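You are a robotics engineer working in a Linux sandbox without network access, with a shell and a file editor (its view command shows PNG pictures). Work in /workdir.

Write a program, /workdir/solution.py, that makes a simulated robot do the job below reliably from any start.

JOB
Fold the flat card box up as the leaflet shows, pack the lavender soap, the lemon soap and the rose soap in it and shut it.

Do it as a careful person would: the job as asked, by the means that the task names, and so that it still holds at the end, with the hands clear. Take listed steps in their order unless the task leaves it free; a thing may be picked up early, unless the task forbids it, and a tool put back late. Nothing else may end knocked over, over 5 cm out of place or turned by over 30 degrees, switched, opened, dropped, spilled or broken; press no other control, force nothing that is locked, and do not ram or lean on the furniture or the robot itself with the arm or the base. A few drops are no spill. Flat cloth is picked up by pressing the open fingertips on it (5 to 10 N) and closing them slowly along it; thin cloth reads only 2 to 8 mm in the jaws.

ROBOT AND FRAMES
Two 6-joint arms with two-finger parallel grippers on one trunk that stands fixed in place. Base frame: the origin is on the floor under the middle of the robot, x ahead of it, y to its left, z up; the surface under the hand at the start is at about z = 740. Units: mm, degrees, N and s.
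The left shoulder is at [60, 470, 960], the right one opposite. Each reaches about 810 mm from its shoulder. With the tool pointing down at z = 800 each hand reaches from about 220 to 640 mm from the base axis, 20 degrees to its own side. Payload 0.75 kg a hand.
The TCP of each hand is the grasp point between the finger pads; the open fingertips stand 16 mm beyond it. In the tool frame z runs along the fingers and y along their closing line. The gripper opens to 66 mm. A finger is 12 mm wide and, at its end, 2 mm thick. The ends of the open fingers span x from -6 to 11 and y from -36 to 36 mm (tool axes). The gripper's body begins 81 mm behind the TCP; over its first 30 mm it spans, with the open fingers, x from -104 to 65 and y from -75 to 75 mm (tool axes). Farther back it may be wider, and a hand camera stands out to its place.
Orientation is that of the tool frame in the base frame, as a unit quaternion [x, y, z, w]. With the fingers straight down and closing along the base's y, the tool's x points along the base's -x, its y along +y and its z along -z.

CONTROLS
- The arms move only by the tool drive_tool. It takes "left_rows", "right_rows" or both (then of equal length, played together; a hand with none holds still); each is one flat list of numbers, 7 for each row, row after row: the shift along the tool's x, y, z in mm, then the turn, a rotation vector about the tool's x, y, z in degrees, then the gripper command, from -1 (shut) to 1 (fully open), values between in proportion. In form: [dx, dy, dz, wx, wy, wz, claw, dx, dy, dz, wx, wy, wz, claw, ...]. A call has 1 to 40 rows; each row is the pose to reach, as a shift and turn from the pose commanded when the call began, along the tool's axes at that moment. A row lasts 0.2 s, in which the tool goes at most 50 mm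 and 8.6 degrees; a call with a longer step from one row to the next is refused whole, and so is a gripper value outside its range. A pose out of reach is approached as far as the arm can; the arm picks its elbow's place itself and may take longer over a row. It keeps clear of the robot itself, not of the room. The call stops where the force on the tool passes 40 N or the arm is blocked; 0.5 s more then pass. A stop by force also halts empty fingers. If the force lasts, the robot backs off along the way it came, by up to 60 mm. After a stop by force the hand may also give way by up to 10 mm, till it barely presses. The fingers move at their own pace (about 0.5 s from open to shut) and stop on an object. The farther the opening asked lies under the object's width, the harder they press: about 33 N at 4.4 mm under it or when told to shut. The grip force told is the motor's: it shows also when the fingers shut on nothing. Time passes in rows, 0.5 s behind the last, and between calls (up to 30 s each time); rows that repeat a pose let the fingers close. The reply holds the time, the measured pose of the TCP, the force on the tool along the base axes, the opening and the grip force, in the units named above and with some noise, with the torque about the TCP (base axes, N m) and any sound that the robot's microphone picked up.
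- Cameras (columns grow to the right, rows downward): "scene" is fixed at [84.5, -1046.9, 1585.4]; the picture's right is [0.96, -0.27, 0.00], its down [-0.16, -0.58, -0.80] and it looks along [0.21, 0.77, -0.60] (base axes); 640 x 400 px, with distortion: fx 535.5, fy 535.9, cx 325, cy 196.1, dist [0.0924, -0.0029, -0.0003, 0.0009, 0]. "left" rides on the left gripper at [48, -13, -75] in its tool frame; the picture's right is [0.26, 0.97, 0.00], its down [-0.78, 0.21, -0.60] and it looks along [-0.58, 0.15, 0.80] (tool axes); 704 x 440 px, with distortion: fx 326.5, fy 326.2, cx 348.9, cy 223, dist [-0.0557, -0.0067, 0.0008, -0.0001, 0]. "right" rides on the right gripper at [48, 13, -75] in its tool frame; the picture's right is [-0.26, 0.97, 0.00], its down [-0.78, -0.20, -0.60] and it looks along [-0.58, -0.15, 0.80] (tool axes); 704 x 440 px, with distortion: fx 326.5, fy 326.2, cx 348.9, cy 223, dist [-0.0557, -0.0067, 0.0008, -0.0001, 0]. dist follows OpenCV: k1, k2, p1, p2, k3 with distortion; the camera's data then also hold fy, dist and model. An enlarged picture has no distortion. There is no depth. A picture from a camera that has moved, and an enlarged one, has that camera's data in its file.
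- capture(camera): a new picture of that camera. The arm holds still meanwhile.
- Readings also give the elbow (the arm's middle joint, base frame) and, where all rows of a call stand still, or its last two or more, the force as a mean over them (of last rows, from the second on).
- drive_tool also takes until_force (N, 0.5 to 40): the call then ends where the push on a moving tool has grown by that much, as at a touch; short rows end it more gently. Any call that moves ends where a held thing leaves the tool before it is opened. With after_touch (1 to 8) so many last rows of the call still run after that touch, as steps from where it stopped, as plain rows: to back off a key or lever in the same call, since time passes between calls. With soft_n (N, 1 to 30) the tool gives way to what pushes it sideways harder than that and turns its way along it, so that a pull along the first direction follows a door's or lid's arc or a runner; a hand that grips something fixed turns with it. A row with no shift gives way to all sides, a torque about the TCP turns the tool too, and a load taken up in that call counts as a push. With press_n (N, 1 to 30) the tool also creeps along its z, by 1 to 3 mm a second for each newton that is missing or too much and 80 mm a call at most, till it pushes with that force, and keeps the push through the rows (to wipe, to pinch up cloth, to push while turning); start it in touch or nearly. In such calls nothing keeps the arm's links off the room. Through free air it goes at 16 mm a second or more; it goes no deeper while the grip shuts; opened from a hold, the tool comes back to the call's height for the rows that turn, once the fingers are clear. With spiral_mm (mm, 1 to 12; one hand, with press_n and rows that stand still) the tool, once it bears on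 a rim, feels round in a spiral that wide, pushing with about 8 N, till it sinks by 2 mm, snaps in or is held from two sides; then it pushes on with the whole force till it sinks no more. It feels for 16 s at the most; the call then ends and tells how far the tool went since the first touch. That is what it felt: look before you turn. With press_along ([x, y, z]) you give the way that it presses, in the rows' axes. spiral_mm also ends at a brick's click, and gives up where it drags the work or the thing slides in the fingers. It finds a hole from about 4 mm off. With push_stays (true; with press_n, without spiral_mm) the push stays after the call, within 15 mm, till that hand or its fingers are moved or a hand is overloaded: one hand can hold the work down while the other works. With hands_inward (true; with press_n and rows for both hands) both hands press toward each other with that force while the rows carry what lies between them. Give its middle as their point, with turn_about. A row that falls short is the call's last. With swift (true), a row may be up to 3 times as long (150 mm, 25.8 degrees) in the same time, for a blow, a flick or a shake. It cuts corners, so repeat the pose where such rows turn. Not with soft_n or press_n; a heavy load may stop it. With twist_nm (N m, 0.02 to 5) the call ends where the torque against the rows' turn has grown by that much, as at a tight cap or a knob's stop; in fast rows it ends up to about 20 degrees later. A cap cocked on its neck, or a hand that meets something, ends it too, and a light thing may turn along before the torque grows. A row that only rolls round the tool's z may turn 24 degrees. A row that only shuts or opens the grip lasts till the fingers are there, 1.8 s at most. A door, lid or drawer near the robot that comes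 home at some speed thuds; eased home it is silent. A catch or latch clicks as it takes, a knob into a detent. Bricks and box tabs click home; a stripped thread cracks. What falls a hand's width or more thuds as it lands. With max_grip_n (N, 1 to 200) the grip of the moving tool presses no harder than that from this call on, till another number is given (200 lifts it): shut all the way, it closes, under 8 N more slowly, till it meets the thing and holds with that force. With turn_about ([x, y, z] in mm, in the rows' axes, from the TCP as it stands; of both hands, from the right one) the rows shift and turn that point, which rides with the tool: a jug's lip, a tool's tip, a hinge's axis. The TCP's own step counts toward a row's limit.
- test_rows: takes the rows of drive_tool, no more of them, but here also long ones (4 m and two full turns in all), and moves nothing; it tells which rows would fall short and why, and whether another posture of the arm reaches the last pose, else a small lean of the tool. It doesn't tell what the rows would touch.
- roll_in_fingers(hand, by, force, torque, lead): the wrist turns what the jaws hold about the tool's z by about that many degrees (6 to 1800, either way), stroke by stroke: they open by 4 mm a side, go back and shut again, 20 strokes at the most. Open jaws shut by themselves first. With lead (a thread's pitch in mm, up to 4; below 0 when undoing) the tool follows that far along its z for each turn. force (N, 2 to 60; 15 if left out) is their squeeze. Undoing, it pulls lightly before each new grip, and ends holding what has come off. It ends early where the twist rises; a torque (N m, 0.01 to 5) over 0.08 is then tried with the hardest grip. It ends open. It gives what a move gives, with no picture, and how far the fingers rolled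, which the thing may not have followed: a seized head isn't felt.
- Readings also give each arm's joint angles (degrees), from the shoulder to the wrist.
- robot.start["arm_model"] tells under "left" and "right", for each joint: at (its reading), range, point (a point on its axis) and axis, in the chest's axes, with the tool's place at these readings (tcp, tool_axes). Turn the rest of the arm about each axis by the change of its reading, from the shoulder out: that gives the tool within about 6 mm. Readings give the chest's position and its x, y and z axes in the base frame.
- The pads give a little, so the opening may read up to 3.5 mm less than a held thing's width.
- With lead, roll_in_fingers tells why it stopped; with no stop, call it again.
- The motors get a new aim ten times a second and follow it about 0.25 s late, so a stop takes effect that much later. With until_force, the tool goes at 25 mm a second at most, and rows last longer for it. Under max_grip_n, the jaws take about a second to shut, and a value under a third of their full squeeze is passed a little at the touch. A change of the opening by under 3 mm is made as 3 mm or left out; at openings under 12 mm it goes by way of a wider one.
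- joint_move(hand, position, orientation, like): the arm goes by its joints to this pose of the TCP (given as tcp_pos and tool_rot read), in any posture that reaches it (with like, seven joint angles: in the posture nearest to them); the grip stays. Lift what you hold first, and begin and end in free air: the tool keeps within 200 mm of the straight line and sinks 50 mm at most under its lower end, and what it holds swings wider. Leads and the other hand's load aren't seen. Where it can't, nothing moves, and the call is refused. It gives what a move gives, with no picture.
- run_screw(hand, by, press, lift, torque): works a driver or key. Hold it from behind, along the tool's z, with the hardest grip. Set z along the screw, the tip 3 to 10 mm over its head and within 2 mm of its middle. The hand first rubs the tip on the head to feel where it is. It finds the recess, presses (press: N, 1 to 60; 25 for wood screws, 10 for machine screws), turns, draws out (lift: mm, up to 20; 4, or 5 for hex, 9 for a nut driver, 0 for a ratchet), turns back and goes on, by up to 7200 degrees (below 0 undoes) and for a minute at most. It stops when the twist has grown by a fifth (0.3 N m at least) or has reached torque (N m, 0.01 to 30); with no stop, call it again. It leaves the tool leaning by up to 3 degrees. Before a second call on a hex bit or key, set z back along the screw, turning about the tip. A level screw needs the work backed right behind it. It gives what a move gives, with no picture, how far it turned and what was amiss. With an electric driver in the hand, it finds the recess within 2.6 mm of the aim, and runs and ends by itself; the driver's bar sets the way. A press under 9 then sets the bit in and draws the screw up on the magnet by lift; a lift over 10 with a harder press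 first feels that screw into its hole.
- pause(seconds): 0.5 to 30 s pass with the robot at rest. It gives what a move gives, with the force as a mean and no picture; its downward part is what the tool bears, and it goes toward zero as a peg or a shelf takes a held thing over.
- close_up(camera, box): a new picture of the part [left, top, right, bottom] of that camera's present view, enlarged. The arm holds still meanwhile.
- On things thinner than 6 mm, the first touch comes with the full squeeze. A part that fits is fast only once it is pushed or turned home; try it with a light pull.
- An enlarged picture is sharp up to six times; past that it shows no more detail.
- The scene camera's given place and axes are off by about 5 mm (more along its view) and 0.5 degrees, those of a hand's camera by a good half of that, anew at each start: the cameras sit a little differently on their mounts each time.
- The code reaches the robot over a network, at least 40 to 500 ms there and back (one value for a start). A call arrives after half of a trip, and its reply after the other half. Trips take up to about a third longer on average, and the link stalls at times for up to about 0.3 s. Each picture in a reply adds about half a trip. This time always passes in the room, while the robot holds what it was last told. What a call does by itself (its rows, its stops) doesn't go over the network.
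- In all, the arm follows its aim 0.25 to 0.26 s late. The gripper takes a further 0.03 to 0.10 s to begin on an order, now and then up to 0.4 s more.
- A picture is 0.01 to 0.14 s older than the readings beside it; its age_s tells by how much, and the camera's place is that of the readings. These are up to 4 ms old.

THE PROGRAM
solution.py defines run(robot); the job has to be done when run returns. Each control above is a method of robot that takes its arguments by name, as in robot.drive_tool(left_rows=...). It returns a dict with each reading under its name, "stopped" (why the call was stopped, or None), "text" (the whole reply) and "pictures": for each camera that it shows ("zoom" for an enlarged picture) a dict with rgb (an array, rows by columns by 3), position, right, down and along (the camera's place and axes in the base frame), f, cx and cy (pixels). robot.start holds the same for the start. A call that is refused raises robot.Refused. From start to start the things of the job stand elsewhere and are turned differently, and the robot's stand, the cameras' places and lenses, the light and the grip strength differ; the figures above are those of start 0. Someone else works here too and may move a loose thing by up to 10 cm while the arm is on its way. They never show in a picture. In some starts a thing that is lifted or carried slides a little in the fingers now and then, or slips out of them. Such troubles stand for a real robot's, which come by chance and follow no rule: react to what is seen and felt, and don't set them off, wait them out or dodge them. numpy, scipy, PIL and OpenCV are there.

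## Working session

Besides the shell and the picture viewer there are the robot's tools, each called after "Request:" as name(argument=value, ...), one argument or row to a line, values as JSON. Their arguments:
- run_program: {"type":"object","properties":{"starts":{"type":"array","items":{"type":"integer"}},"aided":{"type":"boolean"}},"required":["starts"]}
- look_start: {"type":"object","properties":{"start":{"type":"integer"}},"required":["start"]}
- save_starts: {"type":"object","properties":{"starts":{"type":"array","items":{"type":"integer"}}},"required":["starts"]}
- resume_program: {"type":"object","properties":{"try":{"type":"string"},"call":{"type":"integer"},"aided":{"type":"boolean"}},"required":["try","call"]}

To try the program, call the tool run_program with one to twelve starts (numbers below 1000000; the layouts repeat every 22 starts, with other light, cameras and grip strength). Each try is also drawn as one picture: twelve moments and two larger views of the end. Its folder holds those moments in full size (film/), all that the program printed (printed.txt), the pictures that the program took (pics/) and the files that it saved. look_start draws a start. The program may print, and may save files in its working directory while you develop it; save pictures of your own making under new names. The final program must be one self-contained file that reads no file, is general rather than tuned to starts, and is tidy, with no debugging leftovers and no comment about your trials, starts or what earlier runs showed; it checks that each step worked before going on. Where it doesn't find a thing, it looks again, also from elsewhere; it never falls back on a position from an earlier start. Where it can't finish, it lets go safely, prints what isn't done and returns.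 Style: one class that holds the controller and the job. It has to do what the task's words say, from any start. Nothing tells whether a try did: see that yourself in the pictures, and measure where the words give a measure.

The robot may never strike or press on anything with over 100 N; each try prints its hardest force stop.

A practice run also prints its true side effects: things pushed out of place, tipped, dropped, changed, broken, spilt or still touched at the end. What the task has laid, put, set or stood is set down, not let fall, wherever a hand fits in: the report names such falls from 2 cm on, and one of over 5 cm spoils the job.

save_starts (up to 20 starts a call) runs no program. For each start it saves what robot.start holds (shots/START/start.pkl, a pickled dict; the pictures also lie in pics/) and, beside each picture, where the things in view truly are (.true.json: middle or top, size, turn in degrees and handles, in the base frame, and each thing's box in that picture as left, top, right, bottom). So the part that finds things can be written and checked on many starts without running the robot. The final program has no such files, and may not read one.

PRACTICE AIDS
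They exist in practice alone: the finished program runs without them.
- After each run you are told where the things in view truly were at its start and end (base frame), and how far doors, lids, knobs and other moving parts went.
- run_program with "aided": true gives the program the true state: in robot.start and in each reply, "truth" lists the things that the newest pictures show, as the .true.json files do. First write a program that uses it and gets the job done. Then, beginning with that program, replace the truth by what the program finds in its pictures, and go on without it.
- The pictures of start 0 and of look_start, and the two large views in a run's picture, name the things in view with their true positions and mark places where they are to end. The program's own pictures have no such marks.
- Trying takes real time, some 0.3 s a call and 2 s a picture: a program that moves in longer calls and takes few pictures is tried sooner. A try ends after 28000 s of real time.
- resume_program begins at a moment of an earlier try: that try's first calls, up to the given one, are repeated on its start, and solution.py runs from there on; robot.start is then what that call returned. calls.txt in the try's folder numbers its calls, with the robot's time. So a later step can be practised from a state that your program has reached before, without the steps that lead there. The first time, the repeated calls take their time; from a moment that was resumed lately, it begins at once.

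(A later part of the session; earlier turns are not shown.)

Request:
run_program(
  starts=[110,124,111,123,116,122],
  aided=true,
)

```text
start 110: the program ran to its end; ended at 1030 s after 339 calls; force stops 0; side effects: none; picture: runs/068_start110/film.png
truly, at the start (base frame, mm): flat card box middle [330.0, -50.0, 741.0], turned -180.0 degrees; lavender soap middle [237.0, 271.0, 761.0], turned -80.0 degrees; flat card box inside top [330.0, -52.0, 743.0], turned -180.0 degrees; lemon soap middle [316.0, 281.0, 761.0], turned -85.0 degrees; rose soap middle [396.0, 290.0, 761.0], turned -79.0 degrees; soap board middle [316.0, 281.0, 745.0], turned -83.0 degrees; flat card box right side middle [214.0, -50.0, 741.0], turned to 0.0 degrees (shut 90.0, open 0.0); flat card box front wall middle [330.0, 70.0, 741.0], turned to -0.0 degrees (shut 90.0, open 0.0); flat card box right front ear middle [214.0, 72.0, 741.0], turned to -0.0 degrees (shut 90.0, open 0.0); flat card box wall top middle [330.0, 98.0, 741.0], turned to -0.0 degrees (shut 90.0, open 0.0); flat card box back wall middle [330.0, -171.0, 741.0], turned to -0.0 degrees (shut 90.0, open 0.0); flat card box right back ear middle [215.0, -171.0, 741.0], turned to 0.0 degrees (shut 90.0, open 0.0); flat card box left side middle [446.0, -50.0, 741.0], turned to 0.0 degrees (shut 90.0, open 0.0); flat card box inner wall middle [330.0, 125.0, 741.0], turned to 0.0 degrees (shut 90.0, open 0.0); flat card box left front ear middle [446.0, 72.0, 741.0], turned to -0.0 degrees (shut 90.0, open 0.0); flat card box left back ear middle [445.0, -171.0, 741.0], turned to 0.0 degrees (shut 90.0, open 0.0)
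truly, at the end (base frame, mm): flat card box middle [358.0, -20.0, 741.0], turned -170.0 degrees; lavender soap middle [398.0, -62.0, 754.0], turned 101.0 degrees; flat card box inside top [358.0, -22.0, 743.0], turned -170.0 degrees; lemon soap middle [331.0, -72.0, 754.0], turned 100.0 degrees; rose soap middle [396.0, 290.0, 761.0], turned -79.0 degrees; flat card box lid flap middle [409.0, -308.0, 872.0], turned to 77.2 degrees (shut 90.0, open 0.0); flat card box right lid wing middle [309.0, -245.0, 825.0], turned to 88.5 degrees (shut 90.0, open 0.0); flat card box lid middle [396.0, -236.0, 807.0], turned to 6.3 degrees (shut 90.0, open 0.0); soap board middle [316.0, 281.0, 745.0], turned -83.0 degrees; flat card box left lid wing middle [481.0, -215.0, 825.0], turned to 89.5 degrees (shut 90.0, open 0.0); flat card box right back ear middle [311.0, -123.0, 765.0], turned to 90.0 degrees (shut 90.0, open 0.0); flat card box back wall middle [379.0, -137.0, 751.0], turned to 24.0 degrees (shut 90.0, open 0.0)
truly, parts that move: flat card box right side turns from 90 (shut) to 0 (open) degrees: 0 at the start, 0 to 157.5 on the way, 91.4 at the end; flat card box front wall turns from 90 (shut) to 0 (open) degrees: -0 at the start, -1.7 to 90.6 on the way, 89.5 at the end; flat card box right front ear turns from 90 (shut) to 0 (open) degrees: -0 at the start, -63.7 to 152.6 on the way, 89.6 at the end; flat card box wall top turns from 90 (shut) to 0 (open) degrees: -0 at the start, -0.8 to 98.5 on the way, 81.9 at the end; flat card box back wall turns from 90 (shut) to 0 (open) degrees: -0 at the start, -0.8 to 35 on the way, 24 at the end; flat card box right back ear turns from 90 (shut) to 0 (open) degrees: 0 at the start, -67.7 to 154.3 on the way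, 90 at the end; flat card box left side turns from 90 (shut) to 0 (open) degrees: 0 at the start, 0 to 157.6 on the way, 91.3 at the end; flat card box inner wall turns from 90 (shut) to 0 (open) degrees: 0 at the start, 0 to 109.6 on the way, 97.2 at the end
0)] {'bw': 26} [ 0.6  0.8 -0.2]
 T [358.0, -20.0, 741.0] 10.0 tilt 0 s+ 91 s- 91 fe+ 90 fe- 90 be+ 89 be- 90 fw 90 wt 82 iw 98 w- 88 flap 77
 M [356.1 -20.6 741.2  10. ] s+ 93 s- 93 fe+ 90 fe- 90 be+ 90 be- 90 fw 90 wt 90 iw 90 bw 26 lid 4 w+ 90 w- 90 flap 76 t 833.6 call 273
checkpoint 14 call 273 t 833.6
>> 14 pack the soaps real 1786 cpu 49
   see lavender [233.1 272.2 764.7  99.5]
   see lavender None
   see lavender [235.4 272.  773.2  99. ]
   see lavender [236.2 271.7 773.2  99. ]
   set down left [ 35.  -46.   11.2] tilt 16 gap 46.1
   see lavender None
   see lavender None
   see lavender None
   see lavender [395.7 -43.7 773.2  99.5]
   see lemon None
   see lemon [319.5 280.  764.7  95. ]
   see lemon [315.9 281.1 773.2  94. ]
   set down left [-35.  -46.    9.5] tilt 14 gap 45.2
   see lemon [327.7 -71.4 764.7  98. ]
   see rose [398.8 286.3 764.7 100.5]
Trouble: there is no place for the box where the hands can work on it
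 T! [358.0, -20.0, 741.0] 10.0 tilt 0 s+ 91 s- 91 fe- 90 fw 90 wt 82 iw 97 lid 6 w+ 90 w- 88 flap 77
 M! [356.1 -20.6 741.2  10. ] s+ 93 s- 93 fe+ 90 fe- 90 be+ 90 be- 90 fw 90 wt 90 iw 90 bw 26 lid 4 w+ 90 w- 90 flap 76 t 974.8 call 324
  soaps {'lavender': ([398.0, -62.0, 754.0], 101.0, 0), 'lemon': ([331.0, -72.0, 754.0], 100.0, 0), 'rose': ([396.0, 290.0, 761.0], -79.0, 0)}
   fit [np.int64(277), np.int64(278), np.int64(281)] {} [ 0.1 -0.4  0.2]
   see rose [396.1 289.7 773.2 101. ]
Trouble: there is no place for the box where the hands can work on it
 T! [358.0, -20.0, 741.0] 10.0 tilt 0 s+ 91 s- 91 be- 90 fw 90 wt 82 iw 97 lid 6 w+ 90 w- 88 flap 77
 M! [356.3 -20.9 741.2  10.2] s+ 93 s- 93 fe+ 90 fe- 90 be+ 90 be- 90 fw 90 wt 90 iw 90 bw 26 lid 4 w+ 90 w- 90 flap 76 t 997.1 call 331
  soaps {'lavender': ([398.0, -62.0, 754.0], 101.0, 0), 'lemon': ([331.0, -72.0, 754.0], 100.0, 0), 'rose': ([396.0, 290.0, 761.0], -79.0, 0)}
   fit [np.int64(290), np.int64(293), np.int64(295)] {} [-2.1 -3.8  0.2]
   see rose [396.6 289.8 773.2 101. ]
Trouble: there is no place for the box where the hands can work on it
FAILED pack the soaps
 T! [358.0, -20.0, 741.0] 10.0 tilt 0 s+ 91 s- 91 fe- 90 fw 90 wt 82 iw 97 lid 6 w+ 90 w- 88 flap 77
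 M! [354.9 -25.  741.2  10.3] s+ 93 s- 93 fe+ 90 fe- 90 be+ 90 be- 90 fw 90 wt 90 iw 90 bw 26 lid 4 w+ 90 w- 90 flap 76 t 1019.1 call 338
  soaps {'lavender': ([398.0, -62.0, 754.0], 101.0, 0), 'lemon': ([331.0, -72.0, 754.0], 100.0, 0), 'rose': ([396.0, 290.0, 761.0], -79.0, 0)}
end t 1029.4 real 2103

start 124: the program ran to its end; ended at 975 s after 354 calls; force stops 0; side effects: none; picture: runs/068_start124/film.png
truly, at the start (base frame, mm): flat card box middle [330.0, -50.0, 741.0], turned -180.0 degrees; lavender soap middle [221.0, 258.0, 761.0], turned -85.0 degrees; flat card box inside top [330.0, -52.0, 743.0], turned -180.0 degrees; lemon soap middle [301.0, 261.0, 761.0], turned -90.0 degrees; rose soap middle [381.0, 264.0, 761.0], turned -84.0 degrees; soap board middle [301.0, 261.0, 745.0], turned -88.0 degrees; flat card box front wall middle [330.0, 70.0, 741.0], turned to -0.0 degrees (shut 90.0, open 0.0); flat card box right side middle [214.0, -50.0, 741.0], turned to 0.0 degrees (shut 90.0, open 0.0); flat card box right front ear middle [214.0, 72.0, 741.0], turned to -0.0 degrees (shut 90.0, open 0.0); flat card box wall top middle [330.0, 98.0, 741.0], turned to -0.0 degrees (shut 90.0, open 0.0); flat card box inner wall middle [330.0, 125.0, 741.0], turned to 0.0 degrees (shut 90.0, open 0.0); flat card box left side middle [446.0, -50.0, 741.0], turned to 0.0 degrees (shut 90.0, open 0.0); flat card box left front ear middle [446.0, 72.0, 741.0], turned to -0.0 degrees (shut 90.0, open 0.0); flat card box back wall middle [330.0, -171.0, 741.0], turned to -0.0 degrees (shut 90.0, open 0.0); flat card box right back ear middle [215.0, -171.0, 741.0], turned to 0.0 degrees (shut 90.0, open 0.0); flat card box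 left back ear middle [445.0, -171.0, 741.0], turned to 0.0 degrees (shut 90.0, open 0.0)
truly, at the end (base frame, mm): flat card box middle [355.0, -24.0, 741.0], turned -168.0 degrees; lavender soap middle [320.0, 262.0, 761.0], turned -85.0 degrees; flat card box inside top [355.0, -26.0, 743.0], turned -168.0 degrees; lemon soap middle [399.0, -62.0, 754.0], turned 102.0 degrees; rose soap middle [349.0, 12.0, 754.0], turned -168.0 degrees; flat card box lid flap middle [420.0, -323.0, 851.0], turned to 77.6 degrees (shut 90.0, open 0.0); flat card box right lid wing middle [316.0, -258.0, 814.0], turned to 87.4 degrees (shut 90.0, open 0.0); flat card box lid middle [403.0, -244.0, 796.0], turned to 0.6 degrees (shut 90.0, open 0.0); soap board middle [309.0, 260.0, 745.0], turned -88.0 degrees; flat card box left lid wing middle [487.0, -221.0, 814.0], turned to 89.1 degrees (shut 90.0, open 0.0); flat card box right back ear middle [312.0, -129.0, 765.0], turned to 88.6 degrees (shut 90.0, open 0.0); flat card box back wall middle [380.0, -140.0, 751.0], turned to 22.5 degrees (shut 90.0, open 0.0)
truly, parts that move: flat card box front wall turns from 90 (shut) to 0 (open) degrees: -0 at the start, -2.8 to 90.6 on the way, 89.5 at the end; flat card box right side turns from 90 (shut) to 0 (open) degrees: 0 at the start, 0 to 157.5 on the way, 91 at the end; flat card box right front ear turns from 90 (shut) to 0 (open) degrees: -0 at the start, -63.8 to 152.9 on the way, 89.6 at the end; flat card box wall top turns from 90 (shut) to 0 (open) degrees: -0 at the start, -0.8 to 98.4 on the way, 81.3 at the end; flat card box inner wall turns from 90 (shut) to 0 (open) degrees: 0 at the start, 0 to 109.7 on the way, 97.7 at the end; flat card box left side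 turns from 90 (shut) to 0 (open) degrees: 0 at the start, 0 to 149.7 on the way, 89.6 at the end; flat card box left front ear turns from 90 (shut) to 0 (open) degrees: -0 at the start, -39.7 to 151.2 on the way, 89.6 at the end; flat card box back wall turns from 90 (shut) to 0 (open) degrees: -0 at the start, -0.3 to 36 on the way, 22.5 at the end
 4 w+ 90 w- 90 flap 76 t 786.2 call 281
checkpoint 14 call 281 t 786.2
>> 14 pack the soaps real 1659 cpu 45
   see lavender [221.6 258.5 773.  107. ]
Trouble: there is no place for the box where the hands can work on it
 T! [355.0, -24.0, 741.0] 12.0 tilt 0 s+ 90 s- 91 fe+ 90 fw 90 wt 81 iw 98 w+ 89 w- 87 flap 78
 M! [355.4 -23.5 741.   12.4] s+ 88 s- 92 fe+ 90 fe- 90 be+ 90 be- 90 fw 90 wt 90 iw 90 bw 20 lid 4 w+ 90 w- 90 flap 76 t 804.3 call 288
  soaps {'lavender': ([221.0, 258.0, 761.0], -85.0, 0), 'lemon': ([301.0, 261.0, 761.0], -90.0, 0), 'rose': ([381.0, 264.0, 761.0], -84.0, 0)}
   fit [np.int64(220), np.int64(219), np.int64(215)] {} [ 4.3 -0.7 -0.1]
   see lemon [309.  258.5 764.5  90. ]
   see lemon [304. 262. 773.  92.]
   see lemon [303.5 266.  764.5  91. ]
   see lemon [303.5 261.  773.   89. ]
   see lemon [304.5 266.  764.5  90. ]
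   see lemon [304.  260.5 773.   89.5]
   see lemon [304.  267.5 764.5  90. ]
   see lemon [304.5 260.5 773.   92. ]
   see lemon [304.  266.  764.5  89.5]
   see lemon [304.5 262.  773.   90. ]
   set down left [ 35.  -46.    9.5] tilt 14 gap 45.2
   see lemon [396.8 -69.  773.  101. ]
   see rose [388.1 262.2 764.5  95. ]
   see rose [385.  263.  764.5  94. ]
   set down left [ 0.  34.   9.5] tilt 0 gap 45.2
   see rose [353.6  14.6 764.5  13.5]
   see lavender [230.4 261.  773.   94. ]
drag left [89.8  6.3 -0. ] -> [89.7  5.   0. ] tilt 0
   see lavender [320.  260.  764.5  96. ]
Trouble: there is no place for the box where the hands can work on it
 T! [355.0, -24.0, 741.0] 12.0 tilt 0 s+ 90 fe- 90 be- 89 fw 90 wt 81 iw 98 w+ 89 w- 87 flap 78
 M! [359.7 -23.3 741.   12.3] s+ 88 s- 92 fe+ 90 fe- 90 be+ 90 be- 90 fw 90 wt 90 iw 90 bw 20 lid 4 w+ 90 w- 90 flap 76 t 942.9 call 346
  soaps {'lavender': ([320.0, 262.0, 761.0], -85.0, 0), 'lemon': ([399.0, -62.0, 754.0], 102.0, 0), 'rose': ([349.0, 12.0, 754.0], -168.0, 0)}
   fit [np.int64(172), np.int64(172), np.int64(172)] {} [-3.4  1.1  0.6]
   see lavender [322.5 263.5 773.   94.5]
Trouble: there is no place for the box where the hands can work on it
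FAILED pack the soaps
 T! [355.0, -24.0, 741.0] 12.0 tilt 0 s+ 90 s- 91 be- 89 fw 90 wt 81 iw 98 w+ 89 w- 87 flap 78
 M! [356.2 -22.9 741.   12.8] s+ 88 s- 92 fe+ 90 fe- 90 be+ 90 be- 90 fw 90 wt 90 iw 90 bw 20 lid 4 w+ 90 w- 90 flap 76 t 965.3 call 353
  soaps {'lavender': ([320.0, 262.0, 761.0], -85.0, 0), 'lemon': ([399.0, -62.0, 754.0], 102.0, 0), 'rose': ([349.0, 12.0, 754.0], -168.0, 0)}
end t 975.2 real 1980

start 111: the program ran to its end; ended at 372 s after 133 calls; force stops 0; side effects: none; picture: runs/068_start111/film.png
truly, at the start (base frame, mm): flat card box middle [339.0, -127.0, 741.0], turned 135.0 degrees; lavender soap middle [496.0, 158.0, 761.0], turned -131.0 degrees; flat card box inside top [338.0, -129.0, 743.0], turned 135.0 degrees; lemon soap middle [553.0, 102.0, 761.0], turned -136.0 degrees; rose soap middle [610.0, 46.0, 761.0], turned -130.0 degrees; flat card box left side middle [421.0, -209.0, 741.0], turned to 0.0 degrees (shut 90.0, open 0.0); flat card box left back ear middle [336.0, -294.0, 741.0], turned to 0.0 degrees (shut 90.0, open 0.0); flat card box back wall middle [254.0, -213.0, 741.0], turned to -0.0 degrees (shut 90.0, open 0.0); flat card box front wall middle [425.0, -42.0, 741.0], turned to -0.0 degrees (shut 90.0, open 0.0); flat card box left front ear middle [507.0, -123.0, 741.0], turned to -0.0 degrees (shut 90.0, open 0.0); flat card box wall top middle [444.0, -23.0, 741.0], turned to -0.0 degrees (shut 90.0, open 0.0); flat card box right side middle [257.0, -46.0, 741.0], turned to 0.0 degrees (shut 90.0, open 0.0); flat card box inner wall middle [463.0, -4.0, 741.0], turned to 0.0 degrees (shut 90.0, open 0.0); flat card box right front ear middle [344.0, 41.0, 741.0], turned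 to -0.0 degrees (shut 90.0, open 0.0); flat card box lid middle [172.0, -295.0, 741.0], turned to 0.0 degrees (shut 90.0, open 0.0); flat card box left lid wing middle [245.0, -372.0, 741.0], turned to 0.0 degrees (shut 90.0, open 0.0)
truly, at the end (base frame, mm): flat card box middle [341.0, -133.0, 742.0], turned 135.0 degrees; lavender soap middle [496.0, 158.0, 761.0], turned -131.0 degrees; flat card box inside top [340.0, -135.0, 743.0], turned 135.0 degrees; lemon soap middle [553.0, 102.0, 761.0], turned -136.0 degrees; rose soap middle [610.0, 46.0, 761.0], turned -130.0 degrees; card box leaflet middle [556.0, -477.0, 873.0], turned -126.0 degrees; flat card box left lid wing middle [245.0, -377.0, 741.0], turned to -0.0 degrees (shut 90.0, open 0.0); flat card box left back ear middle [337.0, -300.0, 742.0], turned to 0.1 degrees (shut 90.0, open 0.0); flat card box lid middle [173.0, -299.0, 741.0], turned to 0.0 degrees (shut 90.0, open 0.0); flat card box back wall middle [255.0, -218.0, 741.0], turned to -0.0 degrees (shut 90.0, open 0.0); flat card box left side middle [422.0, -216.0, 742.0], turned to 0.0 degrees (shut 90.0, open 0.0)
truly, parts that move: flat card box left side turns from 90 (shut) to 0 (open) degrees: 0 at the start, 0 to 12.9 on the way, 0 at the end; flat card box left back ear turns from 90 (shut) to 0 (open) degrees: 0 at the start, 0 to 0.1 on the way, 0.1 at the end; flat card box back wall turns from 90 (shut) to 0 (open) degrees: -0 at the start, -0 to 0.1 on the way, -0 at the end; flat card box front wall turns from 90 (shut) to 0 (open) degrees: -0 at the start, -0 to -0 on the way, 0 at the end; flat card box left front ear turns from 90 (shut) to 0 (open) degrees: -0 at the start, -0 to -0 on the way, -0 at the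 end; flat card box wall top turns from 90 (shut) to 0 (open) degrees: -0 at the start, -0 to -0 on the way, -0 at the end; flat card box right side turns from 90 (shut) to 0 (open) degrees: 0 at the start, 0 to 0.1 on the way, 0.1 at the end; flat card box inner wall turns from 90 (shut) to 0 (open) degrees: 0 at the start, 0 to 0 on the way, -0 at the end
>> 0 find the blank real 0 cpu 1
  cal [1.  3.7 2.2 1.4 1.5 2.1 3.  2.5 1.5 1.7 0.7 1.9 1.2 2.7]
  cal [1.  3.7 2.3 1.4 1.5 2.1 3.  2.5 1.5 1.7 0.7 1.8 1.2 2.6]
 T [339.0, -127.0, 741.0] -45.0 tilt 0 
 M [ 335.3 -125.8  742.3  -44.8]  t 130.1 call 45
  soaps {'lemon': array([560.1,  96.4,  43. ]), 'lavender': array([500.9, 153.3,  45.5]), 'rose': array([612.9,  39.1,  48.5])} {'left': array([-0.1, -0.6,  0.6, -0.4,  1.6,  1.1]), 'right': array([-0.3, -0.5,  0.1,  2.4,  0.3,  1.8])}
checkpoint 1 call 45 t 130.1
>> 1 raise a side real 195 cpu 10
  ['s+'] m 10 right hold [-58.  -0.   3.] tilt 29 k [119.   0.   2.] q [ 33.  37.  95.   8.  49. -17.] call 45
   fit [np.int64(178), np.int64(178), np.int64(178)] {} [-0.1  0.5 -0.1]
 14:0/0/18 34:-18/-2/6 54:-16/-2/10 76:-9/-2/11 102:-9/-2/11 129:-8/-2/3 156:-4/-2/3 156:-5/-2/3
   fit [np.int64(64), np.int64(107), np.int64(107), np.int64(93)] {'s+': 1} [ 0.   1.7 -0.3]
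Trouble: the side+ has come to only 1 degrees
 T! [339.0, -128.0, 741.0] -45.0 tilt 0 
 M! [ 336.8 -124.2  742.3  -45.1]  t 193.4 call 70
   fit [np.int64(214), np.int64(214), np.int64(214), np.int64(214)] {'s+': 0} [ 0.8 -1.1  0.1]
  ['s+'] m 10 right hold [-58.   0.   3.] tilt 37 k [119.   0.   2.] q [ 33.  38.  95.   8.  49. -17.] call 75
   fit [np.int64(198), np.int64(198), np.int64(198)] {} [ 1.1 -0.4 -0.2]
 14:-0/-0/19 34:-18/-2/7 54:-16/-2/11 76:-9/-2/10 102:-10/-2/11 129:-8/-2/4 156:-5/-2/3 156:-5/-2/3
   fit [np.int64(69), np.int64(107), np.int64(116), np.int64(116)] {'s+': 45} [1.  0.6 0.1]
Trouble: the side+ has come to only 45 degrees
 T! [340.0, -130.0, 741.0] -45.0 tilt 0 
 M! [ 338.2 -126.8  742.3  -45.2] s+ 45 t 276.9 call 100
   fit [np.int64(194), np.int64(195), np.int64(196), np.int64(196)] {'s+': 1} [-0.  -0.8 -0.1]
  ['s+'] m 10 right hold [-58.   0.   3.] tilt 44 k [119.   0.   2.] q [ 33.  37.  95.   8.  49. -17.] call 105
   fit [np.int64(217), np.int64(217), np.int64(217)] {} [ 2.  -2.1  0.2]
 14:1/1/19 34:-20/-2/10 54:-18/-2/9 76:-11/-2/10 102:-10/-2/11 129:-8/-2/3 156:-6/-2/4 156:-6/-2/3
   fit [np.int64(51), np.int64(98), np.int64(77), np.int64(86)] {'s+': 26} [-1.9  6.  -0.3]
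Trouble: the side+ has come to only 26 degrees
FAILED raise a side
 T! [341.0, -133.0, 741.0] -45.0 tilt 0 
 M! [ 340.4 -124.7  742.3  -45.4] s+ 26 t 357.5 call 130
end t 372.2 real 636

start 123: the program ran to its end; ended at 1063 s after 423 calls; force stops 0; side effects: none; picture: runs/068_start123/film.png
truly, at the start (base frame, mm): flat card box middle [332.0, -127.0, 741.0], turned 135.0 degrees; lavender soap middle [552.0, 108.0, 761.0], turned -57.0 degrees; flat card box inside top [330.0, -128.0, 743.0], turned 135.0 degrees; lemon soap middle [622.0, 149.0, 761.0], turned -62.0 degrees; rose soap middle [691.0, 189.0, 761.0], turned -56.0 degrees; flat card box right side middle [250.0, -45.0, 741.0], turned to 0.0 degrees (shut 90.0, open 0.0); flat card box right back ear middle [165.0, -129.0, 741.0], turned to 0.0 degrees (shut 90.0, open 0.0); flat card box back wall middle [246.0, -212.0, 741.0], turned to -0.0 degrees (shut 90.0, open 0.0); flat card box right front ear middle [337.0, 42.0, 741.0], turned to -0.0 degrees (shut 90.0, open 0.0); flat card box front wall middle [417.0, -42.0, 741.0], turned to -0.0 degrees (shut 90.0, open 0.0); flat card box wall top middle [437.0, -22.0, 741.0], turned to -0.0 degrees (shut 90.0, open 0.0); flat card box left side middle [413.0, -209.0, 741.0], turned to 0.0 degrees (shut 90.0, open 0.0); flat card box inner wall middle [456.0, -3.0, 741.0], turned to 0.0 degrees (shut 90.0, open 0.0); flat card box left back ear middle [328.0, -293.0, 741.0], turned to 0.0 degrees (shut 90.0, open 0.0); flat card box lid middle [164.0, -293.0, 741.0], turned to 0.0 degrees (shut 90.0, open 0.0); flat card box left front ear middle [500.0, -122.0, 741.0], turned to -0.0 degrees (shut 90.0, open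 0.0)
truly, at the end (base frame, mm): flat card box middle [366.0, -34.0, 741.0], turned -167.0 degrees; lavender soap middle [339.0, -90.0, 754.0], turned -81.0 degrees; flat card box inside top [366.0, -36.0, 743.0], turned -167.0 degrees; lemon soap middle [405.0, -70.0, 754.0], turned -78.0 degrees; rose soap middle [343.0, -98.0, 776.0], turned -80.0 degrees; flat card box lid flap middle [431.0, -317.0, 875.0], turned to 76.4 degrees (shut 90.0, open 0.0); flat card box right lid wing middle [328.0, -260.0, 826.0], turned to 89.6 degrees (shut 90.0, open 0.0); flat card box lid middle [415.0, -247.0, 808.0], turned to 8.3 degrees (shut 90.0, open 0.0); card box leaflet middle [606.0, -455.0, 873.0], turned -146.0 degrees; flat card box left lid wing middle [498.0, -221.0, 826.0], turned to 89.9 degrees (shut 90.0, open 0.0); flat card box right back ear middle [324.0, -141.0, 765.0], turned to 87.4 degrees (shut 90.0, open 0.0); flat card box back wall middle [392.0, -150.0, 751.0], turned to 23.3 degrees (shut 90.0, open 0.0)
truly, parts that move: flat card box right side turns from 90 (shut) to 0 (open) degrees: 0 at the start, 0 to 157.6 on the way, 90.1 at the end; flat card box right back ear turns from 90 (shut) to 0 (open) degrees: 0 at the start, -68.1 to 153.6 on the way, 87.4 at the end; flat card box back wall turns from 90 (shut) to 0 (open) degrees: -0 at the start, -1.5 to 77.5 on the way, 23.3 at the end; flat card box right front ear turns from 90 (shut) to 0 (open) degrees: -0 at the start, -68.2 to 147.8 on the way, 89.6 at the end; flat card box front wall turns from 90 (shut) to 0 (open) degrees: -0 at the start, -3.2 to 90.6 on the way, 89.5 at the end; flat card box wall top turns from 90 (shut) to 0 (open) degrees: -0 at the start, -0.8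 to 98 on the way, 82.5 at the end; flat card box left side turns from 90 (shut) to 0 (open) degrees: 0 at the start, 0 to 158.5 on the way, 91.4 at the end; flat card box inner wall turns from 90 (shut) to 0 (open) degrees: 0 at the start, 0 to 109.9 on the way, 96.5 at the end
-35.  -46.    9.5] tilt 14 gap 45.5
   see lavender None
   see lavender None
   see lavender None
   see lavender None
   see lavender None
   see lavender None
   see lavender None
   see lavender None
Trouble: the lavender soap is not to be seen
 T! [365.0, -34.0, 741.0] 13.0 tilt 0 be- 89 fw 90 wt 82 iw 96 bw 23 lid 8 w+ 90 w- 90 flap 76
 M! [371.3 -39.5 740.4  12.5] s+ 95 s- 92 fe+ 90 fe- 90 be+ 90 be- 90 fw 90 wt 90 iw 90 bw 27 lid 4 w+ 90 w- 90 flap 76 t 873.0 call 328
  soaps {'lavender': ([338.0, -89.0, 754.0], -81.0, 0), 'lemon': ([622.0, 149.0, 761.0], -62.0, 0), 'rose': ([691.0, 189.0, 761.0], -56.0, 0)}
   fit [np.int64(141), np.int64(142), np.int64(137)] {} [-1.3  1.4 -0.5]
   see lemon [629.6 144.7 772.4 117. ]
   see lemon [628.6 140.3 772.4 118. ]
   set down left [ 35.  -46.   11.2] tilt 26 gap 46.6
   see lemon [411.2 -75.8 763.9 101. ]
   see rose [697.  182.3 772.4 123.5]
drag left [-123.    55.6   -0. ] -> [-128.4   60.3   -0. ] tilt 48
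   see rose [693.3 184.  772.4 125. ]
drag left [-123.    55.6   -0. ] -> [-128.7   57.9   -0. ] tilt 48
   see rose [665.8 212.5 772.4 136.5]
   see rose [663.8 211.7 772.4 135. ]
   set down left [-35.  -46.   11.2] tilt 26 gap 46.6
   see rose [349.4 -91.6 772.4 101. ]
   see lavender None
   see lavender None
   see lavender None
   see lavender None
   see lavender None
   see lavender None
   see lavender None
Trouble: the lavender soap is not to be seen
 T! [366.0, -34.0, 741.0] 13.0 tilt 0 be- 87 fw 90 wt 82 iw 96 bw 23 lid 8 w+ 90 w- 90 flap 76
 M! [369.8 -38.5 740.4  12.1] s+ 95 s- 92 fe+ 90 fe- 90 be+ 90 be- 90 fw 90 wt 90 iw 90 bw 27 lid 4 w+ 90 w- 90 flap 76 t 1021.1 call 400
  soaps {'lavender': ([339.0, -90.0, 754.0], -81.0, 0), 'lemon': ([405.0, -70.0, 754.0], -78.0, 0), 'rose': ([343.0, -98.0, 776.0], -80.0, 0)}
   fit [np.int64(158), np.int64(152), np.int64(159)] {} [-0.3 -0.3 -0.1]
   see lavender None
   see lavender None
   see lavender None
   see lavender None
   see lavender None
   see lavender None
   see lavender None
Trouble: the lavender soap is not to be seen
FAILED pack the soaps
 T! [366.0, -34.0, 741.0] 13.0 tilt 0 s+ 91 be- 87 fw 90 wt 82 iw 96 lid 8 w+ 90 w- 90 flap 76
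 M! [369.6 -38.8 740.4  12. ] s+ 95 s- 92 fe+ 90 fe- 90 be+ 90 be- 90 fw 90 wt 90 iw 90 bw 27 lid 4 w+ 90 w- 90 flap 76 t 1060.1 call 422
  soaps {'lavender': ([339.0, -90.0, 754.0], -81.0, 0), 'lemon': ([405.0, -70.0, 754.0], -78.0, 0), 'rose': ([343.0, -98.0, 776.0], -80.0, 0)}
end t 1062.5 real 2145

start 116: the program ran to its end; ended at 558 s after 219 calls; force stops 0; side effects: soap box is still touched; picture: runs/068_start116/film.png
truly, at the start (base frame, mm): flat card box middle [269.0, -198.0, 741.0], turned 135.0 degrees; lavender soap middle [416.0, 95.0, 761.0], turned -129.0 degrees; flat card box inside top [267.0, -199.0, 743.0], turned 135.0 degrees; lemon soap middle [475.0, 41.0, 761.0], turned -134.0 degrees; rose soap middle [534.0, -13.0, 761.0], turned -128.0 degrees; flat card box right front ear middle [273.0, -30.0, 741.0], turned to -0.0 degrees (shut 90.0, open 0.0); soap board middle [475.0, 41.0, 745.0], turned -132.0 degrees; flat card box inner wall middle [392.0, -74.0, 741.0], turned to 0.0 degrees (shut 90.0, open 0.0); flat card box left side middle [350.0, -280.0, 741.0], turned to 0.0 degrees (shut 90.0, open 0.0); flat card box wall top middle [373.0, -93.0, 741.0], turned to -0.0 degrees (shut 90.0, open 0.0); flat card box front wall middle [354.0, -113.0, 741.0], turned to -0.0 degrees (shut 90.0, open 0.0); flat card box left front ear middle [437.0, -193.0, 741.0], turned to -0.0 degrees (shut 90.0, open 0.0); flat card box left back ear middle [265.0, -365.0, 741.0], turned to 0.0 degrees (shut 90.0, open 0.0); flat card box back wall middle [183.0, -284.0, 741.0], turned to -0.0 degrees (shut 90.0, open 0.0); flat card box right side middle [187.0, -116.0, 741.0], turned to 0.0 degrees (shut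 90.0, open 0.0); flat card box left lid wing middle [174.0, -442.0, 741.0], turned to 0.0 degrees (shut 90.0, open 0.0)
truly, at the end (base frame, mm): flat card box middle [319.0, -176.0, 741.0], turned 170.0 degrees; lavender soap middle [416.0, 96.0, 761.0], turned -128.0 degrees; flat card box inside top [318.0, -177.0, 743.0], turned 170.0 degrees; lemon soap middle [476.0, 43.0, 761.0], turned -133.0 degrees; rose soap middle [536.0, -10.0, 761.0], turned -128.0 degrees; flat card box inner wall middle [334.0, -88.0, 768.0], turned to 108.1 degrees (shut 90.0, open 0.0); flat card box front wall middle [335.0, -80.0, 766.0], turned to 89.7 degrees (shut 90.0, open 0.0); flat card box wall top middle [335.0, -84.0, 791.0], turned to 69.7 degrees (shut 90.0, open 0.0); flat card box left back ear middle [365.0, -279.0, 765.0], turned to 88.0 degrees (shut 90.0, open 0.0); flat card box left side middle [408.0, -191.0, 766.0], turned to 91.5 degrees (shut 90.0, open 0.0); flat card box left front ear middle [396.0, -94.0, 765.0], turned to 89.6 degrees (shut 90.0, open 0.0); flat card box back wall middle [298.0, -295.0, 742.0], turned to 0.3 degrees (shut 90.0, open 0.0); flat card box right back ear middle [239.0, -257.0, 765.0], turned to 88.7 degrees (shut 90.0, open 0.0); flat card box right side middle [229.0, -160.0, 766.0], turned to 90.2 degrees (shut 90.0, open 0.0); soap board middle [476.0, 43.0, 745.0], turned -131.0 degrees; flat card box lid middle [277.0, -408.0, 742.0], turned to -0.3 degrees (shut 90.0, open 0.0)
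truly, parts that move: flat card box right front ear turns from 90 (shut) to 0 (open) degrees: -0 at the start, -61.3 to 147.7 on the way, 89.6 at the end; flat card box inner wall turns from 90 (shut) to 0 (open) degrees: 0 at the start, 0 to 109.1 on the way, 108.1 at the end; flat card box left side turns from 90 (shut) to 0 (open) degrees: 0 at the start, 0 to 159.2 on the way, 91.5 at the end; flat card box wall top turns from 90 (shut) to 0 (open) degrees: -0 at the start, -0.9 to 97.4 on the way, 69.7 at the end; flat card box front wall turns from 90 (shut) to 0 (open) degrees: -0 at the start, -6.4 to 90.6 on the way, 89.7 at the end; flat card box left front ear turns from 90 (shut) to 0 (open) degrees: -0 at the start, -73.1 to 151.9 on the way, 89.6 at the end; flat card box left back ear turns from 90 (shut) to 0 (open) degrees: 0 at the start, -73.1 to 151 on the way, 88 at the end; flat card box back wall turns from 90 (shut) to 0 (open) degrees: -0 at the start, -2 to 0.4 on the way, 0.3 at the end
  ['fw'] m 10 left hold [-18. -54.   3.] tilt 0 k [-22. 177.   2.] q [  59.   49.   71.    5.   55. -134.] call 171
   fit [np.int64(101), np.int64(101), np.int64(101)] {} [-2.3  2.9 -0. ]
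 4:2/1/13 10:-2/0/11 10:-1/-0/7 10:-3/-1/17 10:-1/-1/18 10:0/-1/17 10:1/-1/19 10:-0/-1/19
   fit [np.int64(196), np.int64(166), np.int64(167), np.int64(167)] {'fw': 53} [ 0.   1.8 -0. ]
 T [318.0, -176.0, 741.0] -10.0 tilt 0 s+ 92 s- 90 fe+ 89 fe- 86 be+ 88 be- 89 fw 46 wt 13 iw 1
 M [ 320.5 -174.   742.    -9.9] s+ 95 s- 93 fe+ 90 fe- 90 be+ 90 be- 90 fw 53 wt 2 t 512.2 call 196
checkpoint 8 call 196 t 512.2
>> 8 roll the inner wall over real 1015 cpu 33
  ['fw', 'wt', 'iw'] m 10 left hold [ 60. -60.   3.] tilt 16 k [  0. 120.  73.] q [ 69.  64.  42. -19.  65.  66.] call 196
   fit [np.int64(145), np.int64(144), np.int64(144)] {} [ 1.1 -3.1  0.1]
 12:-3/-2/21 13:-2/-2/17 14:-5/-2/13 22:-5/-2/19 45:-1/-2/9  ! 554.8 None {'left hand out of reach, approached as far as the arm can': 'row 2 (row 2: the arm would meet the other arm; short by 10.0 mm and 0.0 degrees)'}

Trouble: row 2 (row 2: the arm would meet the other arm; short by 10.0 mm and 0.0 degrees)
 T! [319.0, -176.0, 741.0] -10.0 tilt 0 s+ 92 s- 90 fe+ 90 fe- 90 be+ 88 be- 89 fw 90 wt 70 iw 108
 M! [ 321.1 -177.2  742.    -9.8] s+ 95 s- 93 fe+ 90 fe- 90 be+ 90 be- 90 fw 90 wt 90 iw 90 t 554.8 call 214
  ! 556.3 None {'left hand out of reach, approached as far as the arm can': 'row 1 (row 1: the arm would meet the other arm; short by 16.0 mm and 2.0 degrees)'}
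Trouble: row 1 (row 1: the arm would meet the other arm; short by 16.0 mm and 2.0 degrees)
 T! [319.0, -176.0, 741.0] -10.0 tilt 0 s+ 92 s- 90 fe+ 90 fe- 90 be+ 88 be- 89 fw 90 wt 70 iw 108
 M! [ 321.1 -177.2  742.    -9.8] s+ 95 s- 93 fe+ 90 fe- 90 be+ 90 be- 90 fw 90 wt 90 iw 90 t 556.3 call 216
  ! 557.3 None {'left hand out of reach, approached as far as the arm can': 'row 1 (row 1: the arm would meet the other arm; short by 10.0 mm and 1.0 degrees)'}
Trouble: row 1 (row 1: the arm would meet the other arm; short by 10.0 mm and 1.0 degrees)
FAILED roll the inner wall over
 T! [319.0, -176.0, 741.0] -10.0 tilt 0 s+ 92 s- 90 fe+ 90 fe- 90 be+ 88 be- 89 fw 90 wt 70 iw 108
 M! [ 321.1 -177.2  742.    -9.8] s+ 95 s- 93 fe+ 90 fe- 90 be+ 90 be- 90 fw 90 wt 90 iw 90 t 557.3 call 218
  ! 558.3 None {'left hand out of reach, approached as far as the arm can': 'row 1 (row 1: the arm would meet the other arm; short by 10.0 mm and 1.0 degrees)'}
end t 558.3 real 1123

start 122: the program ran to its end; ended at 1250 s after 438 calls; force stops 0; side effects: none; picture: runs/068_start122/film.png
truly, at the start (base frame, mm): flat card box middle [258.0, -189.0, 741.0], turned 135.0 degrees; lavender soap middle [437.0, 85.0, 761.0], turned -117.0 degrees; lemon soap middle [507.0, 44.0, 761.0], turned -122.0 degrees; rose soap middle [576.0, 4.0, 761.0], turned -116.0 degrees; flat card box right front ear middle [263.0, -20.0, 741.0], turned to -0.0 degrees (shut 90.0, open 0.0); flat card box inner wall middle [382.0, -65.0, 741.0], turned to 0.0 degrees (shut 90.0, open 0.0); flat card box wall top middle [363.0, -84.0, 741.0], turned to -0.0 degrees (shut 90.0, open 0.0); flat card box front wall middle [343.0, -103.0, 741.0], turned to -0.0 degrees (shut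 90.0, open 0.0); soap board middle [507.0, 44.0, 745.0], turned -120.0 degrees; flat card box left side middle [340.0, -271.0, 741.0], turned to 0.0 degrees (shut 90.0, open 0.0); flat card box left front ear middle [426.0, -184.0, 741.0], turned to -0.0 degrees (shut 90.0, open 0.0); flat card box right side middle [176.0, -107.0, 741.0], turned to 0.0 degrees (shut 90.0, open 0.0); card box leaflet middle [516.0, -520.0, 873.0], turned -126.0 degrees; flat card box left back ear middle [255.0, -355.0, 741.0], turned to 0.0 degrees (shut 90.0, open 0.0); flat card box back wall middle [172.0, -274.0, 741.0], turned to -0.0 degrees (shut 90.0, open 0.0); flat card box left lid wing middle [163.0, -433.0, 741.0], turned to 0.0 degrees (shut 90.0, open 0.0)
truly, at the end (base frame, mm): flat card box middle [321.0, -75.0, 741.0], turned -167.0 degrees; lavender soap middle [299.0, -134.0, 754.0], turned -76.0 degrees; flat card box inside top [321.0, -77.0, 743.0], turned -167.0 degrees; lemon soap middle [346.0, -25.0, 754.0], turned -80.0 degrees; rose soap middle [345.0, -108.0, 773.0], turned 14.0 degrees; card box leaflet middle [516.0, -520.0, 873.0], turned -126.0 degrees; flat card box right back ear middle [279.0, -180.0, 765.0], turned to 89.4 degrees (shut 90.0, open 0.0); flat card box back wall middle [343.0, -170.0, 766.0], turned to 87.3 degrees (shut 90.0, open 0.0); flat card box left back ear middle [404.0, -152.0, 765.0], turned to 89.4 degrees (shut 90.0, open 0.0); flat card box lid middle [323.0, -82.0, 790.0], turned to 92.5 degrees (shut 90.0, open 0.0)
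truly, parts that move: flat card box right front ear turns from 90 (shut) to 0 (open) degrees: -0 at the start, -60.1 to 147 on the way, 89.6 at the end; flat card box inner wall turns from 90 (shut) to 0 (open) degrees: 0 at the start, 0 to 110.6 on the way, 98.4 at the end; flat card box wall top turns from 90 (shut) to 0 (open) degrees: -0 at the start, -1 to 98.4 on the way, 80.6 at the end; flat card box front wall turns from 90 (shut) to 0 (open) degrees: -0 at the start, -2.5 to 90.7 on the way, 89.5 at the end; flat card box left side turns from 90 (shut) to 0 (open) degrees: 0 at the start, 0 to 158.9 on the way, 90.2 at the end; flat card box left front ear turns from 90 (shut) to 0 (open) degrees: -0 at the start, -72.3 to 148 on the way, 89.6 at the end; flat card box right side turns from 90 (shut) to 0 (open) degrees: 0 at the start, 0 to 155.1 on the way, 90.2 at the end; flat card box left back ear turns from 90 (shut) to 0 (open) degrees: 0 at the start, -72.3 to 153.7 on the way, 89.4 at the end
6 gap 46.4
   see lemon [364.8 -70.5 765.3  75.5]
   see rose [590.1   7.2 765.3  63. ]
drag left [-133.7   68.1    0. ] -> [-131.7   72.6    0. ] tilt 42
   see rose [447.6  74.3 773.8  66.5]
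carry left [ 385. -120.] -11.138285379941953
   fit [np.int64(223), np.int64(224), np.int64(220)] {} [-7.5 -5.4 -0.4]
   see rose [449.9  71.8 773.8  62.5]
   set down right [ -0.  -40.    9.5] tilt 25 gap 45.1
   see rose [ 375.  -160.5  765.3  166.5]
   see lavender [ 331.7 -168.8  765.3   83.5]
carry left [325. -80.] 24.47742982859489
   fit [np.int64(90), np.int64(91), np.int64(88)] {} [ 1.8 -3.5 -0.6]
   see lavender None
   see lavender [ 316.8 -141.2  765.3  113.5]
 T [320.0, -81.0, 741.0] 25.0 tilt 0 s- 90 be+ 89 be- 86 fw 90 wt 81 iw 98 bw 21 lid 5 w+ 88 w- 91 flap 77
 M [328.1 -82.4 741.8  23.9] s+ 95 s- 87 fe+ 90 fe- 90 be+ 90 be- 90 fw 90 wt 90 iw 90 bw 24 lid 4 w+ 90 w- 90 flap 76 t 1140.3 call 398
  soaps {'lavender': ([312.0, -143.0, 754.0], -64.0, 0), 'lemon': ([335.0, -27.0, 754.0], -68.0, 0), 'rose': ([342.0, -112.0, 769.0], 26.0, 25)}
checkpoint 15 call 398 t 1140.3
>> 15 shut the lid real 2175 cpu 70
carry left [325. -80.] 11.872860481231108
   fit [np.int64(105), np.int64(105), np.int64(106)] {} [4.1 5.5 0.3]
  ['bw', 'lid'] m 10 right hold [-0. 93. 20.] tilt 0 k [ -30. -286.  112.] q [ 23.   2. 120.  53.  61. -18.] call 405
   fit [np.int64(135), np.int64(161), np.int64(131)] {} [-3.  -5.4 -0. ]
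 7:-2/-1/6 9:-0/-1/4 13:1/-0/6 17:1/-0/8 21:-0/-0/8 30:-0/-1/8 42:-1/-1/9 54:0/-1/10 65:0/-1/9 73:0/-1/10
 86:1/1/5 89:1/1/4 89:-0/1/5   fit [np.int64(242), np.int64(127), np.int64(243), np.int64(245)] {'lid': 90} [1.6 1.1 0.2]
 T [321.0, -75.0, 741.0] 13.0 tilt 0 s+ 90 s- 90 be+ 89 be- 89 wt 81 iw 98 bw 87 lid 92 w+ 88 w- 90 flap 87
 M [327.4 -78.3 741.8  12.3] s+ 95 s- 87 fe+ 90 fe- 90 be+ 90 be- 90 fw 90 wt 90 iw 90 bw 90 lid 90 w+ 90 w- 90 flap 76 t 1245.0 call 436
  soaps {'lavender': ([299.0, -134.0, 754.0], -76.0, 0), 'lemon': ([346.0, -25.0, 754.0], -80.0, 0), 'rose': ([345.0, -108.0, 773.0], 14.0, 7)}
checkpoint 16 call 436 t 1245.0
DONE
 T! [321.0, -75.0, 741.0] 13.0 tilt 0 s+ 90 s- 90 be+ 89 be- 89 wt 81 iw 98 bw 87 lid 92 w+ 88 w- 90 flap 87
 M! [327.4 -78.3 741.8  12.3] s+ 95 s- 87 fe+ 90 fe- 90 be+ 90 be- 90 fw 90 wt 90 iw 90 bw 90 lid 90 w+ 90 w- 90 flap 76 t 1245.0 call 437
  soaps {'lavender': ([299.0, -134.0, 754.0], -76.0, 0), 'lemon': ([346.0, -25.0, 754.0], -80.0, 0), 'rose': ([345.0, -108.0, 773.0], 14.0, 7)}
end t 1249.6 real 2392
```

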